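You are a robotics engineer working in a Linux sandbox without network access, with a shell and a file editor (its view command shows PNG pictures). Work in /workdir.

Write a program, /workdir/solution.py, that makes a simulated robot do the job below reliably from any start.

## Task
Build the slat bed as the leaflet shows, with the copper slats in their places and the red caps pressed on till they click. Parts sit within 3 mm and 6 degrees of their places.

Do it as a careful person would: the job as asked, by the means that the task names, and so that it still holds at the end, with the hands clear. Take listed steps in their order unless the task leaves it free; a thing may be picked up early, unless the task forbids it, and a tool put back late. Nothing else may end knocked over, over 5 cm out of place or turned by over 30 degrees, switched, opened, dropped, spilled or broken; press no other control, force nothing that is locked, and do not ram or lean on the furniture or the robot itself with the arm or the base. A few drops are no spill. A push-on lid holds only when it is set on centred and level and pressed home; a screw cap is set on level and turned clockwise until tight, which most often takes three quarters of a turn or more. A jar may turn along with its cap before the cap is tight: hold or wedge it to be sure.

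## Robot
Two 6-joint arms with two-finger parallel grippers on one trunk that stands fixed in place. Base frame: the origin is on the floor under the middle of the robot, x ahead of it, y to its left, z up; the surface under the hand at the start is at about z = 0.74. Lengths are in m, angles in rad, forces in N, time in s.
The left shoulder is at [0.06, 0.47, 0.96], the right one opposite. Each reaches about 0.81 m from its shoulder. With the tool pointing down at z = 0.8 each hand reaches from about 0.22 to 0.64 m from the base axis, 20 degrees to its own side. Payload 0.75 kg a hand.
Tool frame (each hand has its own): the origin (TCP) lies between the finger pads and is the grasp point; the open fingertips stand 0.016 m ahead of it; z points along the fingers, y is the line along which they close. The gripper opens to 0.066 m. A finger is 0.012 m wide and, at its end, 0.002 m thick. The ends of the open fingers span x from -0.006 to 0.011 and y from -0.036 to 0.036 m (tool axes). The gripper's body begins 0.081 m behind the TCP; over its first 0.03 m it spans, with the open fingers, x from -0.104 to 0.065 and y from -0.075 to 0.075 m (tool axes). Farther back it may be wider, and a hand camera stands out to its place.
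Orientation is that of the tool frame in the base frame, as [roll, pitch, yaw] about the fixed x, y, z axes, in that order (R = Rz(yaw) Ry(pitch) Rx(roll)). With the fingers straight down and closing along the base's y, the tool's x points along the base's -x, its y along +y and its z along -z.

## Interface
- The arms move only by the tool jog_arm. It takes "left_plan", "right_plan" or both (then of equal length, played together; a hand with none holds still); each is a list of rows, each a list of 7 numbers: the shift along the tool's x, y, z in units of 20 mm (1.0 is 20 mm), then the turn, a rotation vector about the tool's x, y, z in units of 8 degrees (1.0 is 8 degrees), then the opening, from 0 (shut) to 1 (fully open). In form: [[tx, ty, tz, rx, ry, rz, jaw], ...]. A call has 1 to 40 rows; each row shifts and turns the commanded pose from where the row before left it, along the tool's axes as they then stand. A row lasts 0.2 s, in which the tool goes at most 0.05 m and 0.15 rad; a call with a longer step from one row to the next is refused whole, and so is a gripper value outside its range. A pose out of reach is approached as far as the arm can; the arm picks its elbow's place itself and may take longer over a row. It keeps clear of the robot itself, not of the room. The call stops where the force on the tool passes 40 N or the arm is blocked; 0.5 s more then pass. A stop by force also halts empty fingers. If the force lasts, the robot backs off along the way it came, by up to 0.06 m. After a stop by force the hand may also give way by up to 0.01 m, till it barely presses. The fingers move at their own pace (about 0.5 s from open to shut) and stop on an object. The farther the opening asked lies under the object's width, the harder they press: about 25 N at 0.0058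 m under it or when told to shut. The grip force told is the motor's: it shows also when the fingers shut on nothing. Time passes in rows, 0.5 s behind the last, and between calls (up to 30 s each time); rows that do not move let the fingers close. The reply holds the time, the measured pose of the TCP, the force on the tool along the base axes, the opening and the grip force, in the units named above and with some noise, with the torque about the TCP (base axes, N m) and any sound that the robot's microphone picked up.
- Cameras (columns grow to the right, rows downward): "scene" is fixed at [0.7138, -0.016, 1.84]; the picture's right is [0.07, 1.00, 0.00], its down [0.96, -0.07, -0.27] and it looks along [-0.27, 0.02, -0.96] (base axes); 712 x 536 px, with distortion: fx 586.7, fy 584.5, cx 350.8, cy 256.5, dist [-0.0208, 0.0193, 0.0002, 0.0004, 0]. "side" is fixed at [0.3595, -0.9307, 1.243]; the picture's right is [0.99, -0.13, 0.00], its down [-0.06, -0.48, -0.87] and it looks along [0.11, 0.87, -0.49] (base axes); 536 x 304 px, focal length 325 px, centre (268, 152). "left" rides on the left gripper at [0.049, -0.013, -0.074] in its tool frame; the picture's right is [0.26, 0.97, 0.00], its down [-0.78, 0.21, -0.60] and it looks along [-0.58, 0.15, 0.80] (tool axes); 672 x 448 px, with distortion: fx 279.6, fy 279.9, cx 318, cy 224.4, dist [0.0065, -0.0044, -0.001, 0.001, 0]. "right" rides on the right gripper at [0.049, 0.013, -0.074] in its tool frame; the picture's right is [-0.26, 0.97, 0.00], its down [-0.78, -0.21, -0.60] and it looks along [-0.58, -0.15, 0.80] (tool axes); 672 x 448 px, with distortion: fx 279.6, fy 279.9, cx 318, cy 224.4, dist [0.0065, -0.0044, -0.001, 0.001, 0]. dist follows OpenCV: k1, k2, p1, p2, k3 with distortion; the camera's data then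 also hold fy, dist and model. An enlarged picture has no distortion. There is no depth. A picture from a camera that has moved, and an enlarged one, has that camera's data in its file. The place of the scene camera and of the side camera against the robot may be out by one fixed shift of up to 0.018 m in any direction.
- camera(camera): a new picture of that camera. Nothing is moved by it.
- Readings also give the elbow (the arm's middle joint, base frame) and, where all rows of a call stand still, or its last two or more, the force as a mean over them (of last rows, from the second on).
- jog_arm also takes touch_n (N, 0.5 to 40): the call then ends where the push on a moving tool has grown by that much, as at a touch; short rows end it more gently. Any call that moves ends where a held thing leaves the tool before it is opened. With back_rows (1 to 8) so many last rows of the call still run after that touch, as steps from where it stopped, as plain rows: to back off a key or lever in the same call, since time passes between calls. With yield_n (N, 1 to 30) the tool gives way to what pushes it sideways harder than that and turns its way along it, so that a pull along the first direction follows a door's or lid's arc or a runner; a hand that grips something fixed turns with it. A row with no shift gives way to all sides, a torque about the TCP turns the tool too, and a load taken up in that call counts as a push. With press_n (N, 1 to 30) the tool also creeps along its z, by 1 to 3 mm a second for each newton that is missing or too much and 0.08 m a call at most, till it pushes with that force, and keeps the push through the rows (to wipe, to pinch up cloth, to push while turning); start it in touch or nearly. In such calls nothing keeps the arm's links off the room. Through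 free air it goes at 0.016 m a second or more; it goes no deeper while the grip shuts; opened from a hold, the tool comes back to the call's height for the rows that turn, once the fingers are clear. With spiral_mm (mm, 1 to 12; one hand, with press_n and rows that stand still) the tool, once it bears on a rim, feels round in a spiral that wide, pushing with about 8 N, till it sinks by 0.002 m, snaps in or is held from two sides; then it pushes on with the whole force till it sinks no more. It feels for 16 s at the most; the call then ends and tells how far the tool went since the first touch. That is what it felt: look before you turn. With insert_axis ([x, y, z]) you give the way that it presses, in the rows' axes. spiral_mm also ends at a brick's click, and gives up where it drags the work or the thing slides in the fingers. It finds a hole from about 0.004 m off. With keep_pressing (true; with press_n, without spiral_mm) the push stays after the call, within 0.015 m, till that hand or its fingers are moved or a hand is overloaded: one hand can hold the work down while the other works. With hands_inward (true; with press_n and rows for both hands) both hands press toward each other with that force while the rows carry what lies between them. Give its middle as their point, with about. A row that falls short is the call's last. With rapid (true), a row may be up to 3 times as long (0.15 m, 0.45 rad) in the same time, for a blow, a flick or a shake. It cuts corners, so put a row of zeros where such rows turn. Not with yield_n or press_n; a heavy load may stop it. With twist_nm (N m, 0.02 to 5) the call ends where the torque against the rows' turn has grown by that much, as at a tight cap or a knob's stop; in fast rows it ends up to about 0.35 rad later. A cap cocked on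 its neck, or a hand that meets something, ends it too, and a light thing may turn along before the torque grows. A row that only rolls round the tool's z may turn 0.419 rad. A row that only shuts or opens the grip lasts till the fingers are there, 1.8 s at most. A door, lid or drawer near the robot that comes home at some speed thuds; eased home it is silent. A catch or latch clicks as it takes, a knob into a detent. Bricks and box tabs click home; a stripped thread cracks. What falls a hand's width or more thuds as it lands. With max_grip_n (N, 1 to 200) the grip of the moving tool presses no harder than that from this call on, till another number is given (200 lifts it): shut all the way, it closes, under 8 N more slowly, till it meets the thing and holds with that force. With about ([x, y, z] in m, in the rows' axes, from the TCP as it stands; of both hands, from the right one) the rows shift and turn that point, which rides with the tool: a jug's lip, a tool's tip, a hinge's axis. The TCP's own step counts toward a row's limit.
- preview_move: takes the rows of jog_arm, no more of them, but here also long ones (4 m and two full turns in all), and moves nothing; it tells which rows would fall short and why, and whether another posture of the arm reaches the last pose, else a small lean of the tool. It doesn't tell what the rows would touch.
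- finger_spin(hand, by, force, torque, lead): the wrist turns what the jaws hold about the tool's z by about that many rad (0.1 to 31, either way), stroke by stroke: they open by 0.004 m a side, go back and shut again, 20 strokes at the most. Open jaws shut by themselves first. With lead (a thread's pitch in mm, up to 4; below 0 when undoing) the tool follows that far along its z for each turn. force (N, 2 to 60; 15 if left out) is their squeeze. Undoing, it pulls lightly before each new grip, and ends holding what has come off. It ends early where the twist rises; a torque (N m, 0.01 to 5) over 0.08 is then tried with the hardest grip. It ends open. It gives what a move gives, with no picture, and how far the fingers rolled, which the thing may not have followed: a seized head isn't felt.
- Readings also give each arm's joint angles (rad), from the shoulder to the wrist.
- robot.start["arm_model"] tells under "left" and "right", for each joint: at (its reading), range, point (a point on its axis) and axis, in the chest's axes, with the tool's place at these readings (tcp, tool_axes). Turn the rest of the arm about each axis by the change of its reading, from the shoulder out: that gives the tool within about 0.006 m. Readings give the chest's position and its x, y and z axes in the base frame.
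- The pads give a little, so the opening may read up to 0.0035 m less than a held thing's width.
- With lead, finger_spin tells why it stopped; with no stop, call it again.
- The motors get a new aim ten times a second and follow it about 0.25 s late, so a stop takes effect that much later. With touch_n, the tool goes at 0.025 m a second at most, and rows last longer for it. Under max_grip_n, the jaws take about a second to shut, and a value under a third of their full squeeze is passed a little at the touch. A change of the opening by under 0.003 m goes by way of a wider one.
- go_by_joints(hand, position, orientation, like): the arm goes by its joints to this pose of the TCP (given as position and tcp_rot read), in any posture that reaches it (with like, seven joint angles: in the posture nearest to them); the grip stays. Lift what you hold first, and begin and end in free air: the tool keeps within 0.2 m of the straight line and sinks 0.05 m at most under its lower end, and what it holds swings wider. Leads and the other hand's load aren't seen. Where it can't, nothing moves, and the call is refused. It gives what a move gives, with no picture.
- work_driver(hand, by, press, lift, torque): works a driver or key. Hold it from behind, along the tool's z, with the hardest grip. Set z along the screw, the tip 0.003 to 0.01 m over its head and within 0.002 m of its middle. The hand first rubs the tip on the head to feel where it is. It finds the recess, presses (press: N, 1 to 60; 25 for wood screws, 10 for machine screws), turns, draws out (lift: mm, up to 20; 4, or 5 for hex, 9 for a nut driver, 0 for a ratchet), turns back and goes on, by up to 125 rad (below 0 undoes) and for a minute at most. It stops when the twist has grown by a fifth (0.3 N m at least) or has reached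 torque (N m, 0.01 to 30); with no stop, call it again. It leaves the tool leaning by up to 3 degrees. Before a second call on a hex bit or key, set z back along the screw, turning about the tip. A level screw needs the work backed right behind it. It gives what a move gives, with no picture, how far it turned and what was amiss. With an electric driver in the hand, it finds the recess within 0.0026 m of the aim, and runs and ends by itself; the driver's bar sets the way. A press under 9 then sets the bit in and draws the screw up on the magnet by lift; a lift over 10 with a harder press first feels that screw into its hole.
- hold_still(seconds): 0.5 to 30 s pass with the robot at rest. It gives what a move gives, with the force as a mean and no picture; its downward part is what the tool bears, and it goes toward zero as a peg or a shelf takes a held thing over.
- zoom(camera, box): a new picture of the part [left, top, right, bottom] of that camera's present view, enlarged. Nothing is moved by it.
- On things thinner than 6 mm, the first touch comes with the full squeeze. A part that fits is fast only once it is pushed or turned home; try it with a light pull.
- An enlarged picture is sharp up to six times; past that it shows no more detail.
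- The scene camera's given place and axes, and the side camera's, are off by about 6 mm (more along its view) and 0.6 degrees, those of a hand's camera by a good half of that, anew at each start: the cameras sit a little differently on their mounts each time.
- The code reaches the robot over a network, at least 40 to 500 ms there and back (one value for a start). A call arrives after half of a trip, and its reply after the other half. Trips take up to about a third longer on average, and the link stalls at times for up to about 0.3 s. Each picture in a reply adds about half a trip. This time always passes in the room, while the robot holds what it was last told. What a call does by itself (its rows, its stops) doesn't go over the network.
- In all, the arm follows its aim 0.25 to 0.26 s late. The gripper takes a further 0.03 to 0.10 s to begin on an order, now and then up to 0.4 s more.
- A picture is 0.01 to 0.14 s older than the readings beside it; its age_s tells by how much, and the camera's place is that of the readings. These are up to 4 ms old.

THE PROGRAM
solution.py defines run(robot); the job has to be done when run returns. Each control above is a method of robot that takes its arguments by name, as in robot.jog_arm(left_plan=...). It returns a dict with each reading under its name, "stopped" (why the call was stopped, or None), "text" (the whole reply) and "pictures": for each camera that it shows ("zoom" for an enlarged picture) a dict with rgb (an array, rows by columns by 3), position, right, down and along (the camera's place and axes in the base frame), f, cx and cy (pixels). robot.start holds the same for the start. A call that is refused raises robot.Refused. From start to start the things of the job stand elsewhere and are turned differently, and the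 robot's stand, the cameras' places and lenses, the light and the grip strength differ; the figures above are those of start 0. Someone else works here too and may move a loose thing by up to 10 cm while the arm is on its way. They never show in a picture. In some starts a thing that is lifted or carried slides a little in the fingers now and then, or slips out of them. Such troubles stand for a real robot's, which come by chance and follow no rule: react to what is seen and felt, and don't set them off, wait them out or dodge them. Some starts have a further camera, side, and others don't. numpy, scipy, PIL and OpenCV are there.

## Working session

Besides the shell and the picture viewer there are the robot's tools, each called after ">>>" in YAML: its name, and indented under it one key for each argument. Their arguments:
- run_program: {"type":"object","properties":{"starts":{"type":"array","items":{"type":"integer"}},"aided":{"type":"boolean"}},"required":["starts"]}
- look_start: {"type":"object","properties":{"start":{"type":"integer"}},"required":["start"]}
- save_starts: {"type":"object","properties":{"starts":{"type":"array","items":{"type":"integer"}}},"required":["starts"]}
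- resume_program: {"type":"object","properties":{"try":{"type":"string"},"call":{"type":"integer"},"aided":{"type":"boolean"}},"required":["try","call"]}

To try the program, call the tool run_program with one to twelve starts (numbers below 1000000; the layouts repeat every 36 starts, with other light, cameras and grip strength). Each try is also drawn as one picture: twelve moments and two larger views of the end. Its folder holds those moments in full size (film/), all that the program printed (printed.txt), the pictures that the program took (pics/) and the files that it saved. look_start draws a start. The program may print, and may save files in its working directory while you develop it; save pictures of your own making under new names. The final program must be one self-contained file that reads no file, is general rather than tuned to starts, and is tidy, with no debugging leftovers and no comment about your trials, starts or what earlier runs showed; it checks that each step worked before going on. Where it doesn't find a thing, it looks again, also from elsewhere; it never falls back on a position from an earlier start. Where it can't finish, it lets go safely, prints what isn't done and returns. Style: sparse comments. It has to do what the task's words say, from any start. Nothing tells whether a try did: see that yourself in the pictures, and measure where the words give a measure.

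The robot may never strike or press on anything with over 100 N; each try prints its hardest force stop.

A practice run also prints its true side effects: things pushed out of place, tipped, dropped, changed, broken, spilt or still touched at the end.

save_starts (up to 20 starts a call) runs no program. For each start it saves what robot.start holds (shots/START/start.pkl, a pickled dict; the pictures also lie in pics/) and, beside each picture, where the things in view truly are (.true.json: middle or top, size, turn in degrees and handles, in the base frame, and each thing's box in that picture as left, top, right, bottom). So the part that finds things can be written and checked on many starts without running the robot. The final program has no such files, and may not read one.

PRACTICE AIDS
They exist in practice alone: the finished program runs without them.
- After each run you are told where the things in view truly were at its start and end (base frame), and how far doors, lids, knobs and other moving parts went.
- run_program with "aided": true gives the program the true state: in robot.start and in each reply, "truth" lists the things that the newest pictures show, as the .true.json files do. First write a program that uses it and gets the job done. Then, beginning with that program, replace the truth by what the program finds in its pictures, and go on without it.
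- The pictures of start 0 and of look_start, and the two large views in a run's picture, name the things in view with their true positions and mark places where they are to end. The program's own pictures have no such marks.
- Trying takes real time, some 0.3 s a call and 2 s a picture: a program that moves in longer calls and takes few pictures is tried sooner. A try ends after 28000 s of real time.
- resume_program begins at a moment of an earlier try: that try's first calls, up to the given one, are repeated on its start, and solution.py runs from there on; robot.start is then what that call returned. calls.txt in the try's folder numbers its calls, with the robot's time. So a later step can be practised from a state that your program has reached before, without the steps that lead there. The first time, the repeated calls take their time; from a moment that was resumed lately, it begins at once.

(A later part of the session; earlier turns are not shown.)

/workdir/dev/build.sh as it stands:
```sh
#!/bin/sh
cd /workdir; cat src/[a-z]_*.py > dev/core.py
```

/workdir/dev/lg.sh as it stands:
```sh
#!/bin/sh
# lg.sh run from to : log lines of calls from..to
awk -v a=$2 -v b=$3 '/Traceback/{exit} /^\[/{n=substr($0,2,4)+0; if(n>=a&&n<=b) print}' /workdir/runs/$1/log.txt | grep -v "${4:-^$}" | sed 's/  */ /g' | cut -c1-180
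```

>>> run_program:
  starts: [36,37,40,67]

```text
start 36: the program ran to its end; ended at 1166 s after 429 calls; force stops 0; side effects: sb slat4 on the floor; picture: runs/025_start36/film.png
truly, at the start (base frame, m): slat frame middle [0.448, -0.006, 0.773], turned -144.0 degrees; slag pan middle [0.537, -0.407, 0.755], turned 0.0 degrees; slat comb middle [0.485, -0.217, 0.768], turned 0.0 degrees; slat comb middle [0.485, -0.247, 0.768], turned 0.0 degrees; steel slat middle [0.477, 0.333, 0.769], turned -1.0 degrees; steel slat middle [0.477, 0.307, 0.769], turned -1.0 degrees; copper slat middle [0.479, 0.437, 0.769], turned -1.0 degrees; steel slat middle [0.476, 0.281, 0.769], turned -1.0 degrees; copper slat middle [0.479, 0.411, 0.769], turned -1.0 degrees; copper slat middle [0.478, 0.385, 0.769], turned -1.0 degrees; steel slat middle [0.476, 0.255, 0.769], turned -1.0 degrees; copper slat middle [0.478, 0.359, 0.769], turned -1.0 degrees; steel slat middle [0.476, 0.229, 0.769], turned -1.0 degrees; steel slat middle [0.475, 0.203, 0.769], turned -1.0 degrees; fence middle [0.485, -0.29, 0.763], turned 0.0 degrees; fence middle [0.485, -0.335, 0.763], turned 0.0 degrees
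truly, at the end (base frame, m): slat frame middle [0.421, 0.006, 0.773], turned -142.0 degrees; slag pan middle [0.421, 0.006, 0.757], turned 38.0 degrees; slat comb middle [0.388, 0.048, 0.768], turned 38.0 degrees; slat comb middle [0.454, -0.037, 0.768], turned 38.0 degrees; steel slat middle [0.477, 0.333, 0.769], turned -1.0 degrees; steel slat middle [0.477, 0.307, 0.769], turned -1.0 degrees; copper slat middle [0.479, 0.437, 0.769], turned -1.0 degrees; steel slat middle [0.476, 0.281, 0.769], turned -1.0 degrees; copper slat middle [0.495, 0.502, 0.001], turned -7.0 degrees; copper slat middle [0.411, -0.003, 0.79], turned -52.0 degrees; steel slat middle [0.476, 0.255, 0.769], turned -1.0 degrees; copper slat middle [0.37, -0.034, 0.79], turned 128.0 degrees; steel slat middle [0.476, 0.229, 0.769], turned -1.0 degrees; steel slat middle [0.475, 0.203, 0.769], turned -1.0 degrees; fence middle [0.485, -0.29, 0.763], turned 0.0 degrees; fence middle [0.485, -0.335, 0.763], turned 0.0 degrees
DROP 71 air pan
[74] T: dropped
DROP 108 flat comb
[111] T: dropped
DROP 174 lean copper slat
[177] T: dropped
DROP 221 air copper slat
[224] T: dropped
DROP 259 flat copper slat
[262] T: dropped
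[294] T: cannot find the copper slat
[321] T: cannot find the copper slat
[348] T: cannot find the copper slat
[375] T: cannot find the copper slat
[402] T: cannot find the copper slat
[429] T: cannot find the copper slat
EXC Trouble('cannot find the copper slat') (1422, 'find')
calls 429 sim 1165s real 1763s todo 14

start 37: the program ran to its end; ended at 367 s after 161 calls; force stops 0; side effects: none; picture: runs/025_start37/film.png
truly, at the start (base frame, m): slat frame middle [0.595, -0.053, 0.773], turned -87.0 degrees; slag pan middle [0.637, -0.457, 0.755], turned 0.0 degrees; slat comb middle [0.585, -0.267, 0.768], turned 0.0 degrees; slat comb middle [0.585, -0.297, 0.768], turned 0.0 degrees; steel slat middle [0.551, 0.284, 0.769], turned 3.0 degrees; steel slat middle [0.553, 0.258, 0.769], turned 3.0 degrees; copper slat middle [0.546, 0.388, 0.769], turned 3.0 degrees; steel slat middle [0.554, 0.232, 0.769], turned 3.0 degrees; copper slat middle [0.547, 0.362, 0.769], turned 3.0 degrees; copper slat middle [0.548, 0.336, 0.769], turned 3.0 degrees; steel slat middle [0.556, 0.206, 0.769], turned 3.0 degrees; copper slat middle [0.55, 0.31, 0.769], turned 3.0 degrees; steel slat middle [0.557, 0.18, 0.769], turned 3.0 degrees; steel slat middle [0.558, 0.154, 0.769], turned 3.0 degrees; fence middle [0.585, -0.34, 0.763], turned 0.0 degrees; fence middle [0.585, -0.385, 0.763], turned 0.0 degrees
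truly, at the end (base frame, m): slat frame middle [0.465, -0.064, 0.773], turned -87.0 degrees; slag pan middle [0.466, -0.065, 0.757], turned 93.0 degrees; slat comb middle [0.589, -0.472, 0.747], turned 0.0 degrees; slat comb middle [0.52, -0.06, 0.769], turned 93.0 degrees; steel slat middle [0.551, 0.284, 0.769], turned 3.0 degrees; steel slat middle [0.553, 0.258, 0.769], turned 3.0 degrees; copper slat middle [0.546, 0.388, 0.769], turned 3.0 degrees; steel slat middle [0.554, 0.232, 0.769], turned 3.0 degrees; copper slat middle [0.547, 0.362, 0.769], turned 3.0 degrees; copper slat middle [0.548, 0.336, 0.769], turned 3.0 degrees; steel slat middle [0.556, 0.206, 0.769], turned 3.0 degrees; copper slat middle [0.55, 0.31, 0.769], turned 3.0 degrees; steel slat middle [0.557, 0.18, 0.769], turned 3.0 degrees; steel slat middle [0.558, 0.154, 0.769], turned 3.0 degrees; fence middle [0.585, -0.34, 0.763], turned 0.0 degrees; fence middle [0.585, -0.385, 0.763], turned 0.0 degrees
DROP 78 air pan
[81] T: dropped
DROP 115 flat comb
[118] T: dropped
[151] T: no way to take a comb to its place
[156] T: no way to take a comb to its place
[157] T: no way to take a comb to its place
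[158] T: no way to take a comb to its place
[159] T: no way to take a comb to its place
[160] T: no way to take a comb to its place
[161] T: no way to take a comb to its place
EXC Trouble('no way to take a comb to its place') (1827, 'choose')
calls 161 sim 365s real 596s todo 17

start 40: the program ran to its end; ended at 2272 s after 866 calls; force stops 0; side effects: none; picture: runs/025_start40/film.png
truly, at the start (base frame, m): slat frame middle [0.563, 0.027, 0.773], turned 170.0 degrees; slag pan middle [0.66, -0.342, 0.755], turned 12.0 degrees; slat comb middle [0.571, -0.166, 0.768], turned 12.0 degrees; slat comb middle [0.577, -0.195, 0.768], turned 12.0 degrees; steel slat middle [0.569, 0.388, 0.769], turned -19.0 degrees; steel slat middle [0.56, 0.363, 0.769], turned -19.0 degrees; copper slat middle [0.602, 0.487, 0.769], turned -19.0 degrees; steel slat middle [0.552, 0.339, 0.769], turned -19.0 degrees; copper slat middle [0.593, 0.462, 0.769], turned -19.0 degrees; copper slat middle [0.585, 0.437, 0.769], turned -19.0 degrees; steel slat middle [0.544, 0.314, 0.769], turned -19.0 degrees; copper slat middle [0.577, 0.413, 0.769], turned -19.0 degrees; steel slat middle [0.536, 0.289, 0.769], turned -19.0 degrees; steel slat middle [0.527, 0.265, 0.769], turned -19.0 degrees; fence middle [0.585, -0.237, 0.763], turned 12.0 degrees; fence middle [0.594, -0.281, 0.763], turned 12.0 degrees
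truly, at the end (base frame, m): slat frame middle [0.432, 0.025, 0.771], turned 180.0 degrees; slag pan middle [0.431, 0.025, 0.755], turned 0.0 degrees; slat comb middle [0.432, 0.079, 0.767], turned 180.0 degrees; slat comb middle [0.433, -0.028, 0.767], turned 0.0 degrees; steel slat middle [0.549, 0.026, 0.79], turned -89.0 degrees; steel slat middle [0.523, 0.026, 0.79], turned -89.0 degrees; copper slat middle [0.497, 0.026, 0.789], turned -90.0 degrees; steel slat middle [0.471, 0.026, 0.789], turned -90.0 degrees; copper slat middle [0.445, 0.026, 0.788], turned 91.0 degrees; copper slat middle [0.419, 0.026, 0.788], turned -90.0 degrees; steel slat middle [0.393, 0.026, 0.787], turned -89.0 degrees; copper slat middle [0.367, 0.025, 0.787], turned 90.0 degrees; steel slat middle [0.341, 0.025, 0.787], turned -90.0 degrees; steel slat middle [0.315, 0.026, 0.786], turned -90.0 degrees; fence middle [0.432, 0.101, 0.806], turned 180.0 degrees; fence middle [0.431, -0.051, 0.806], turned 0.0 degrees
DROP 78 air pan
[81] T: dropped
DROP 121 flat comb
[124] T: dropped
DROP 206 lean copper slat
[209] T: dropped
DROP 253 air copper slat
[256] T: dropped
DROP 291 flat copper slat
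[294] T: dropped
DROP 389 lean steel slat
[392] T: dropped
[433] T: the steel slat is not where it was
[447] T: the left hand cannot reach [0.5 0.3 0.8]
DROP 477 air steel slat
[480] T: dropped
[533] T: stopped in row 10 (left hand): the held thing left the tool; the commanded pose is now the
DROP 569 flat fence
[572] T: dropped
[588] T: the fingers do not get down to the fence
[601] T: stopped in row 10 (right hand): the held thing left the tool; the commanded pose is now th
[614] T: the fingers do not get down to the fence
DROP 679 flat cap
[682] T: dropped
DROP 812 air cap
[815] T: dropped
[858] T: no way to take a cap to its place
[861] T: no way to take a cap to its place
[862] T: no way to take a cap to its place
[863] T: no way to take a cap to its place
[864] T: no way to take a cap to its place
[865] T: no way to take a cap to its place
[866] T: no way to take a cap to its place
EXC Trouble('no way to take a cap to its place') (1827, 'choose')
calls 866 sim 2220s real 3425s todo 1

start 67: the program ran to its end; ended at 319 s after 131 calls; force stops 0; side effects: none; picture: runs/025_start67/film.png
truly, at the start (base frame, m): slat frame middle [0.522, -0.249, 0.773], turned -89.0 degrees; slag pan middle [0.386, -0.772, 0.75], turned 178.0 degrees; slat comb middle [0.485, -0.467, 0.768], turned 0.0 degrees; slat comb middle [0.485, -0.497, 0.768], turned 0.0 degrees; steel slat middle [0.48, 0.085, 0.769], turned -2.0 degrees; steel slat middle [0.479, 0.059, 0.769], turned -2.0 degrees; copper slat middle [0.485, 0.189, 0.769], turned -2.0 degrees; steel slat middle [0.478, 0.033, 0.769], turned -2.0 degrees; copper slat middle [0.483, 0.163, 0.769], turned -2.0 degrees; copper slat middle [0.482, 0.137, 0.769], turned -2.0 degrees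; steel slat middle [0.477, 0.007, 0.769], turned -2.0 degrees; copper slat middle [0.481, 0.111, 0.769], turned -2.0 degrees; steel slat middle [0.476, -0.019, 0.769], turned -2.0 degrees; steel slat middle [0.475, -0.045, 0.769], turned -2.0 degrees; fence middle [0.485, -0.54, 0.763], turned 0.0 degrees; fence middle [0.485, -0.585, 0.763], turned 0.0 degrees
truly, at the end (base frame, m): slat frame middle [0.522, -0.249, 0.773], turned -89.0 degrees; slag pan middle [0.522, -0.25, 0.757], turned -88.0 degrees; slat comb middle [0.326, -0.027, 0.742], turned 90.0 degrees; slat comb middle [0.576, -0.247, 0.769], turned 91.0 degrees; steel slat middle [0.48, 0.085, 0.769], turned -2.0 degrees; steel slat middle [0.479, 0.059, 0.769], turned -2.0 degrees; copper slat middle [0.485, 0.189, 0.769], turned -2.0 degrees; steel slat middle [0.478, 0.033, 0.769], turned -2.0 degrees; copper slat middle [0.483, 0.163, 0.769], turned -2.0 degrees; copper slat middle [0.482, 0.137, 0.769], turned -2.0 degrees; steel slat middle [0.477, 0.007, 0.769], turned -2.0 degrees; copper slat middle [0.481, 0.111, 0.769], turned -2.0 degrees; steel slat middle [0.476, -0.019, 0.769], turned -2.0 degrees; steel slat middle [0.475, -0.045, 0.769], turned -2.0 degrees; fence middle [0.485, -0.54, 0.763], turned 0.0 degrees; fence middle [0.485, -0.585, 0.763], turned 0.0 degrees
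DROP 48 air pan
[51] T: dropped
DROP 86 flat comb
[89] T: dropped
[122] T: no way to take a comb to its place
[126] T: no way to take a comb to its place
[127] T: no way to take a comb to its place
[128] T: no way to take a comb to its place
[129] T: no way to take a comb to its place
[130] T: no way to take a comb to its place
[131] T: no way to take a comb to its place
EXC Trouble('no way to take a comb to its place') (1827, 'choose')
calls 131 sim 317s real 511s todo 17
```

```bash
cd /workdir; ls runs | tail -5; sh dev/lg.sh 025_start37 115 160 'miss\|\. jog\|\. go_' | cut -c1-170 | head -70
```

```text
024_start67
025_start36
025_start37
025_start40
025_start67
[ 115] DROP flat comb (589.5 -450.3 765.8 | ypr 0.0 -0.1 45.6)
[ 118] TROUBLE dropped
[ 118] recover
[ 126] fit 0126_044 scene f1475 frame:0.83/662 pa:0.68/299 z2=1 d [-0. 0. -0.] (468.0 -66.4 739.8 | -87.0 t0.1) 0.0s
[ 127] fit 0127_045 scene f1261 tray:0.77/344 co:0.82/234 z2=0 d [ 0. -0. 0.] (585.5 -377.5 740.5 | -0.3 t0.1) 0.0s
[ 127] hunt comb
[ 128] watch right comb 
[ 129] watch left comb 
[ 131] fit 0131_046 scene f1362 comb:0.82/163 z2=0 d [-0. 0. -0.1] (589.4 -455.8 745.8 | -0.1 t88.3) 0.0s
[ 131] fit 0131_047 right f280 comb:0.79/142 z2=0 d [ 0. -0. -0.1] (589.4 -455.9 745.8 | -0.1 t88.6) 0.0s
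[ 131] -> hunt (np.True_, '(589.4 -455.8 745.9 | ypr -0.1 0.1 88.5)', False)
[ 131] fit comb
[ 131] route comb (521.8 -63.5 748.9 | -87.0 t0.1)
[ 131] -> route None
[ 131] route comb (521.8 -63.5 748.9 | -87.0 t0.1)
[ 131] -> route [('right', 'x0 l20 t16', '0.2')]
[ 131] take right comb (0.0 0.0 0.0 | -0.0 t0.0) 
[ 131] poise right comb (-0.6 -0.0 34.9 | 180.0 t20.0)
[ 133] fit 0133_048 right f280 comb:0.66/177 tr:0.78/179 z2=1 d [-0.2 0. -0. ] (586.0 -299.8 749.1 | -0.3 t0.3) 0.1s
[ 133] grasp right comb (0.0 0.0 0.0 | -0.0 t0.0) 
[ 135] insert right comb (-0.0 54.0 9.1 | 180.0 t0.0)
[ 136] watch left comb 
[ 138] inspect right comb
[ 139] fit 0139_049 left f813 comb:0.74/381 fr:0.73/280 z2=1 d [-0.6 1.4 0.3] (520.1 -62.6 799.8 | 93.4 t0.5) 0.1s
[ 140] fit 0140_050 right f280 comb:0.72/140 fr:0.82/199 z2=1 d [ 0.2 -0. -0.1] (520.3 -62.6 799.7 | 93.5 t0.4) 0.1s
[ 141] fit 0141_051 scene f2044 comb:0.91/98 fr:0.82/396 z2=1 d [ 0.1 0. -0. ] (520.4 -62.6 799.7 | 93.4 t0.5) 0.0s
[ 141] -> inspect (-1.0 52.6 59.8 | -179.6 t0.5) doubt 0.36
[ 142] inspect right comb
[ 143] fit 0143_052 left f839 comb:0.75/373 fr:0.76/344 z2=1 d [-0.1 -0. -0.1] (522.0 -62.7 774.5 | 93.1 t0.4) 0.1s
[ 144] fit 0144_053 right f280 comb:0.73/140 fr:0.86/182 z2=1 d [ 0.1 -0. 0. ] (522.1 -62.7 774.5 | 93.1 t0.5) 0.1s
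[ 144] -> inspect (-0.8 54.2 34.6 | -179.9 t0.4) doubt 0.33
[ 145] release right 
[ 148] inspect right comb
[ 149] fit 0149_054 left f863 comb:0.77/378 fr:0.79/469 z2=0 d [-0.4 0.1 0.3] (522.0 -62.6 749.6 | 93.1 t0.1) 0.2s
[ 150] fit 0150_055 right f280 comb:0.79/172 fr:0.89/270 z2=1 d [ 0.5 -0.1 -0.3] (522.5 -62.7 749.2 | 93.1 t0.2) 0.1s
[ 151] fit 0151_056 scene f2158 comb:0.89/177 fr:0.80/444 z2=1 d [0. 0. 0.] (522.6 -62.6 749.3 | 93.0 t0.2) 0.0s
[ 151] -> inspect (-0.9 54.7 9.3 | -179.9 t0.2) doubt 0.31
[ 151] fit comb
[ 151] route comb (414.1 -69.2 748.9 | -87.0 t0.1)
[ 151] -> route None
[ 151] route comb 
[ 151] -> route None
[ 151] route comb (414.1 -69.2 748.9 | -87.0 t0.1)
[ 151] -> route None
[ 151] TROUBLE no way to take a comb to its place
[ 151] recover
[ 156] fit 0156_057 scene f1475 frame:0.83/658 co:0.92/237 pa:0.69/299 z2=1 d [-0. 0. -0.] (468.0 -66.3 739.9 | -87.0 t0.1) 0.0s
[ 156] fit comb
[ 156] route comb (414.1 -69.1 748.9 | -87.0 t0.1)
[ 156] -> route None
[ 156] route comb 
[ 156] -> route None
[ 156] route comb (414.1 -69.1 748.9 | -87.0 t0.1)
[ 156] -> route None
[ 156] TROUBLE no way to take a comb to its place
[ 156] recover
[ 157] fit 0157_058 scene f1475 frame:0.83/658 co:0.92/237 pa:0.70/299 z2=0 d [-0. 0. -0.] (468.0 -66.3 739.9 | -87.0 t0.1) 0.0s
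[ 157] fit comb
[ 157] route comb (414.1 -69.1 748.9 | -87.0 t0.1)
[ 157] -> route None
[ 157] route comb 
[ 157] -> route None
[ 157] route comb (414.1 -69.1 748.9 | -87.0 t0.1)
[ 157] -> route None
[ 157] TROUBLE no way to take a comb to its place
[ 157] recover
[ 158] fit 0158_059 scene f1475 frame:0.83/658 co:0.92/237 pa:0.70/299 z2=0 d [-0. 0. -0.] (468.0 -66.3 739.9 | -87.0 t0.1) 0.0s
[ 158] fit comb
[ 158] route comb (414.1 -69.1 748.9 | -87.0 t0.1)
[ 158] -> route None
```

```bash
cd /workdir; sh dev/lg.sh 025_start36 250 296 'miss\|\. go_' | cut -c1-170 | head -80
```

```text
[ 250] . jog l n4 F[ 2.6 -4.2 2.8] o8.7 
[ 251] . jog l n11 F[-3.3 5.1 -2.9] o8.7 err [ 0.9 -1.4 6.7]
[ 252] . jog l n4 F[ 11.6 -16.8 0.4] o65.8 
[ 252] inspect left copper slat
[ 253] fit 0253_085 right f737 copper slat:0.74/166 fr:0.77/380 co:0.71/152 co:0.78/200 z2=8 d [ 0.4 0.1 -2.2] (405.8 1.1 770.1 | -51.4 t0.5) 0.2s
[ 254] fit 0254_086 left f280 copper slat:0.81/123 fr:0.83/354 co:0.80/173 co:0.82/158 z2=4 d [-0.1 -0.1 -0.1] (405.7 1.0 770.0 | -51.6 t0.3) 0.1s
[ 254] -> inspect (-13.4 -0.6 29.9 | -89.7 t0.3) doubt 0.22
[ 254] fit copper slat
[ 254] route copper slat (426.1 17.8 769.7 | 128.2 t0.1)
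[ 254] -> route [('left', 'x0 l0 t18', '0.2')]
[ 254] take left copper slat (0.0 0.0 0.0 | 0.0 t0.0) 
[ 254] poise left copper slat (3.0 0.0 34.5 | -180.0 t0.0)
[ 255] . jog l n20 F[10.8 -2.3 -1.8] o65.8 err [ 1.1 -1.9 0.7]
[ 256] fit 0256_087 left f280 copper slat:0.82/116 ra:0.47/112 co:0.89/124 z2=2 d [-0.5 -0.1 -0. ] (470.6 415.4 748.9 | -0.6 t0.1) 0.1s
[ 256] grasp left copper slat (0.0 0.0 0.0 | 0.0 t0.0) 
[ 257] . jog l n14 F[-0.3 0.2 3. ] o15.9 err [ 1.2 -0.7 0.7]
[ 258] . jog l n4 F[0.6 0.9 4.5] o2.2 
[ 259] . jog l n28 F[-10.2 -3.6 1.4] o2.2 err [-0.6 0.3 0.2]
[ 259] DROP flat copper slat (545.2 510.5 762.1 | ypr -0.5 -0.1 -45.5)
[ 260] . jog l n4 F[-10.2 -3.6 3.1] o14.4 
[ 261] . jog l n6 F[-0.2 -0.5 -5.6] o14.4 heard: thud err [1. 0.1 4. ]
[ 262] . jog l n5 F[11.6 5. -4.9] o0.2 
[ 262] TROUBLE dropped
[ 262] recover
[ 263] . jog l n4 F[ 4.6 1.5 -3.8] o8.2 
[ 264] . jog r n40 F[ 1.1 -2. -4.7] o65.9 
[ 265] . jog r n12 F[-0.4 -0.2 -4.1] o65.9 err [-0.1 -0.9 -0.6]
[ 266] . jog l n11 F[ 1.7 0.1 -5.4] o8.2 err [-0.1 -0.1 -1. ]
[ 267] . jog l n24 F[2. 6.9 2.8] o65.9 err [ 1.2 1.2 -0.5]
[ 270] fit 0270_088 scene f1424 frame:0.87/580 co:0.87/200 co:0.84/204 co:0.89/115 co:0.92/117 pa:0.80/251 z2=1 d [-0. 0. -0.] (415.8 9.9 740.1 | 38.2 t0.1) 0.1s
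[ 271] fit 0271_089 scene f1882 rack:0.68/277 st:0.86/147 st:0.91/148 st:0.84/148 st:0.90/121 st:0.91/121 z2=0 d [0. 0. 0.] (469.8 324.3 740.1 | -0.6 t0.1) 0.1s
[ 271] hunt copper slat
[ 272] watch left copper slat 
[ 273] . jog l n29 F[-9.4 -0.8 -0.3] o65.9 err [-1.7 1.6 0.2]
[ 273] watch right copper slat 
[ 275] fit 0275_090 scene f2513 copper slat:0.23/181 z2=1 d [ 0.1 0. -0.2] (487.7 540.4 738.6 | 0.9 t1.2) 0.1s
[ 275] fit 0275_091 left f280 copper slat:0.66/118 z2=0 d [-0. 0. -0.] (487.6 540.4 738.8 | 0.9 t0.9) 0.0s
[ 275] -> hunt (np.False_, '(487.6 540.4 738.8 | ypr 0.9 -0.0 -0.9)', False)
[ 275] find copper slat
[ 276] . jog l n29 F[0. 8. 2.] o65.9 err [-0.8 1.1 0.7]
[ 277] locate copper slat 
[ 278] fit 0278_092 scene f2638 copper slat:0.38/177 ra:0.68/195 z2=3 d [-0.8 -3.5 -2. ] (471.2 411.7 746.9 | -0.9 t2.8) 0.1s
[ 279] locate copper slat 
[ 280] fit 0280_093 scene f2638 copper slat:0.37/177 ra:0.68/195 z2=3 d [-0.8 -3.7 -1.7] (471.1 411.5 747.2 | -1.1 t3.0) 0.1s
[ 281] . jog l n40 F[-10.4 8.7 -5.3] o65.9 
[ 282] . jog l n5 F[-8.3 8.3 -4.8] o65.9 err [ 0.8 0.4 -0.4]
[ 283] locate copper slat left
[ 284] fit 0284_094 left f464 copper slat:0.32/143 ra:0.67/223 z2=4 d [ 5.2 -1.6 -1.5] (477.2 413.6 747.4 | -0.4 t2.0) 0.1s
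[ 285] . jog l n15 F[ 9.2 -1.5 2.6] o65.9 err [ 0.9 -0.1 -1.4]
[ 286] locate copper slat left
[ 287] fit 0287_095 left f681 copper slat:0.09/144 ra:0.66/250 z2=1 d [ 0.2 -0.4 0.3] (472.2 414.8 749.2 | -1.0 t0.9) 0.1s
[ 288] . jog r n40 F[-10.4 -8.5 -3.8] o65.9 
[ 289] . jog r n4 F[-9.6 -8.4 -4.8] o65.9 err [0.4 0.5 0.7]
[ 290] locate copper slat right
[ 291] fit 0291_096 right f899 copper slat:0.00/0 ra:0.63/65 z2=2 d [-0. -0. -0.] (471.9 415.2 748.9 | -0.6 t0.1) 0.1s
[ 292] . jog r n15 F[6.8 1.4 1.1] o65.9 err [ 1.1 -0.8 -1.2]
[ 293] locate copper slat right
[ 294] fit 0294_097 right f831 copper slat:0.00/0 ra:0.00/0 z2=0 d [0. 0. 0.] (471.9 415.2 748.9 | -0.6 t0.1) 0.0s
[ 294] TROUBLE cannot find the copper slat
[ 294] recover
[ 295] . jog l n35 F[0.7 7.5 3.2] o65.9 err [ 1.1 0.6 -0.4]
[ 296] . jog r n35 F[ 0.5 -7. 2.7] o65.9 err [ 1. 0.4 -0.8]
```

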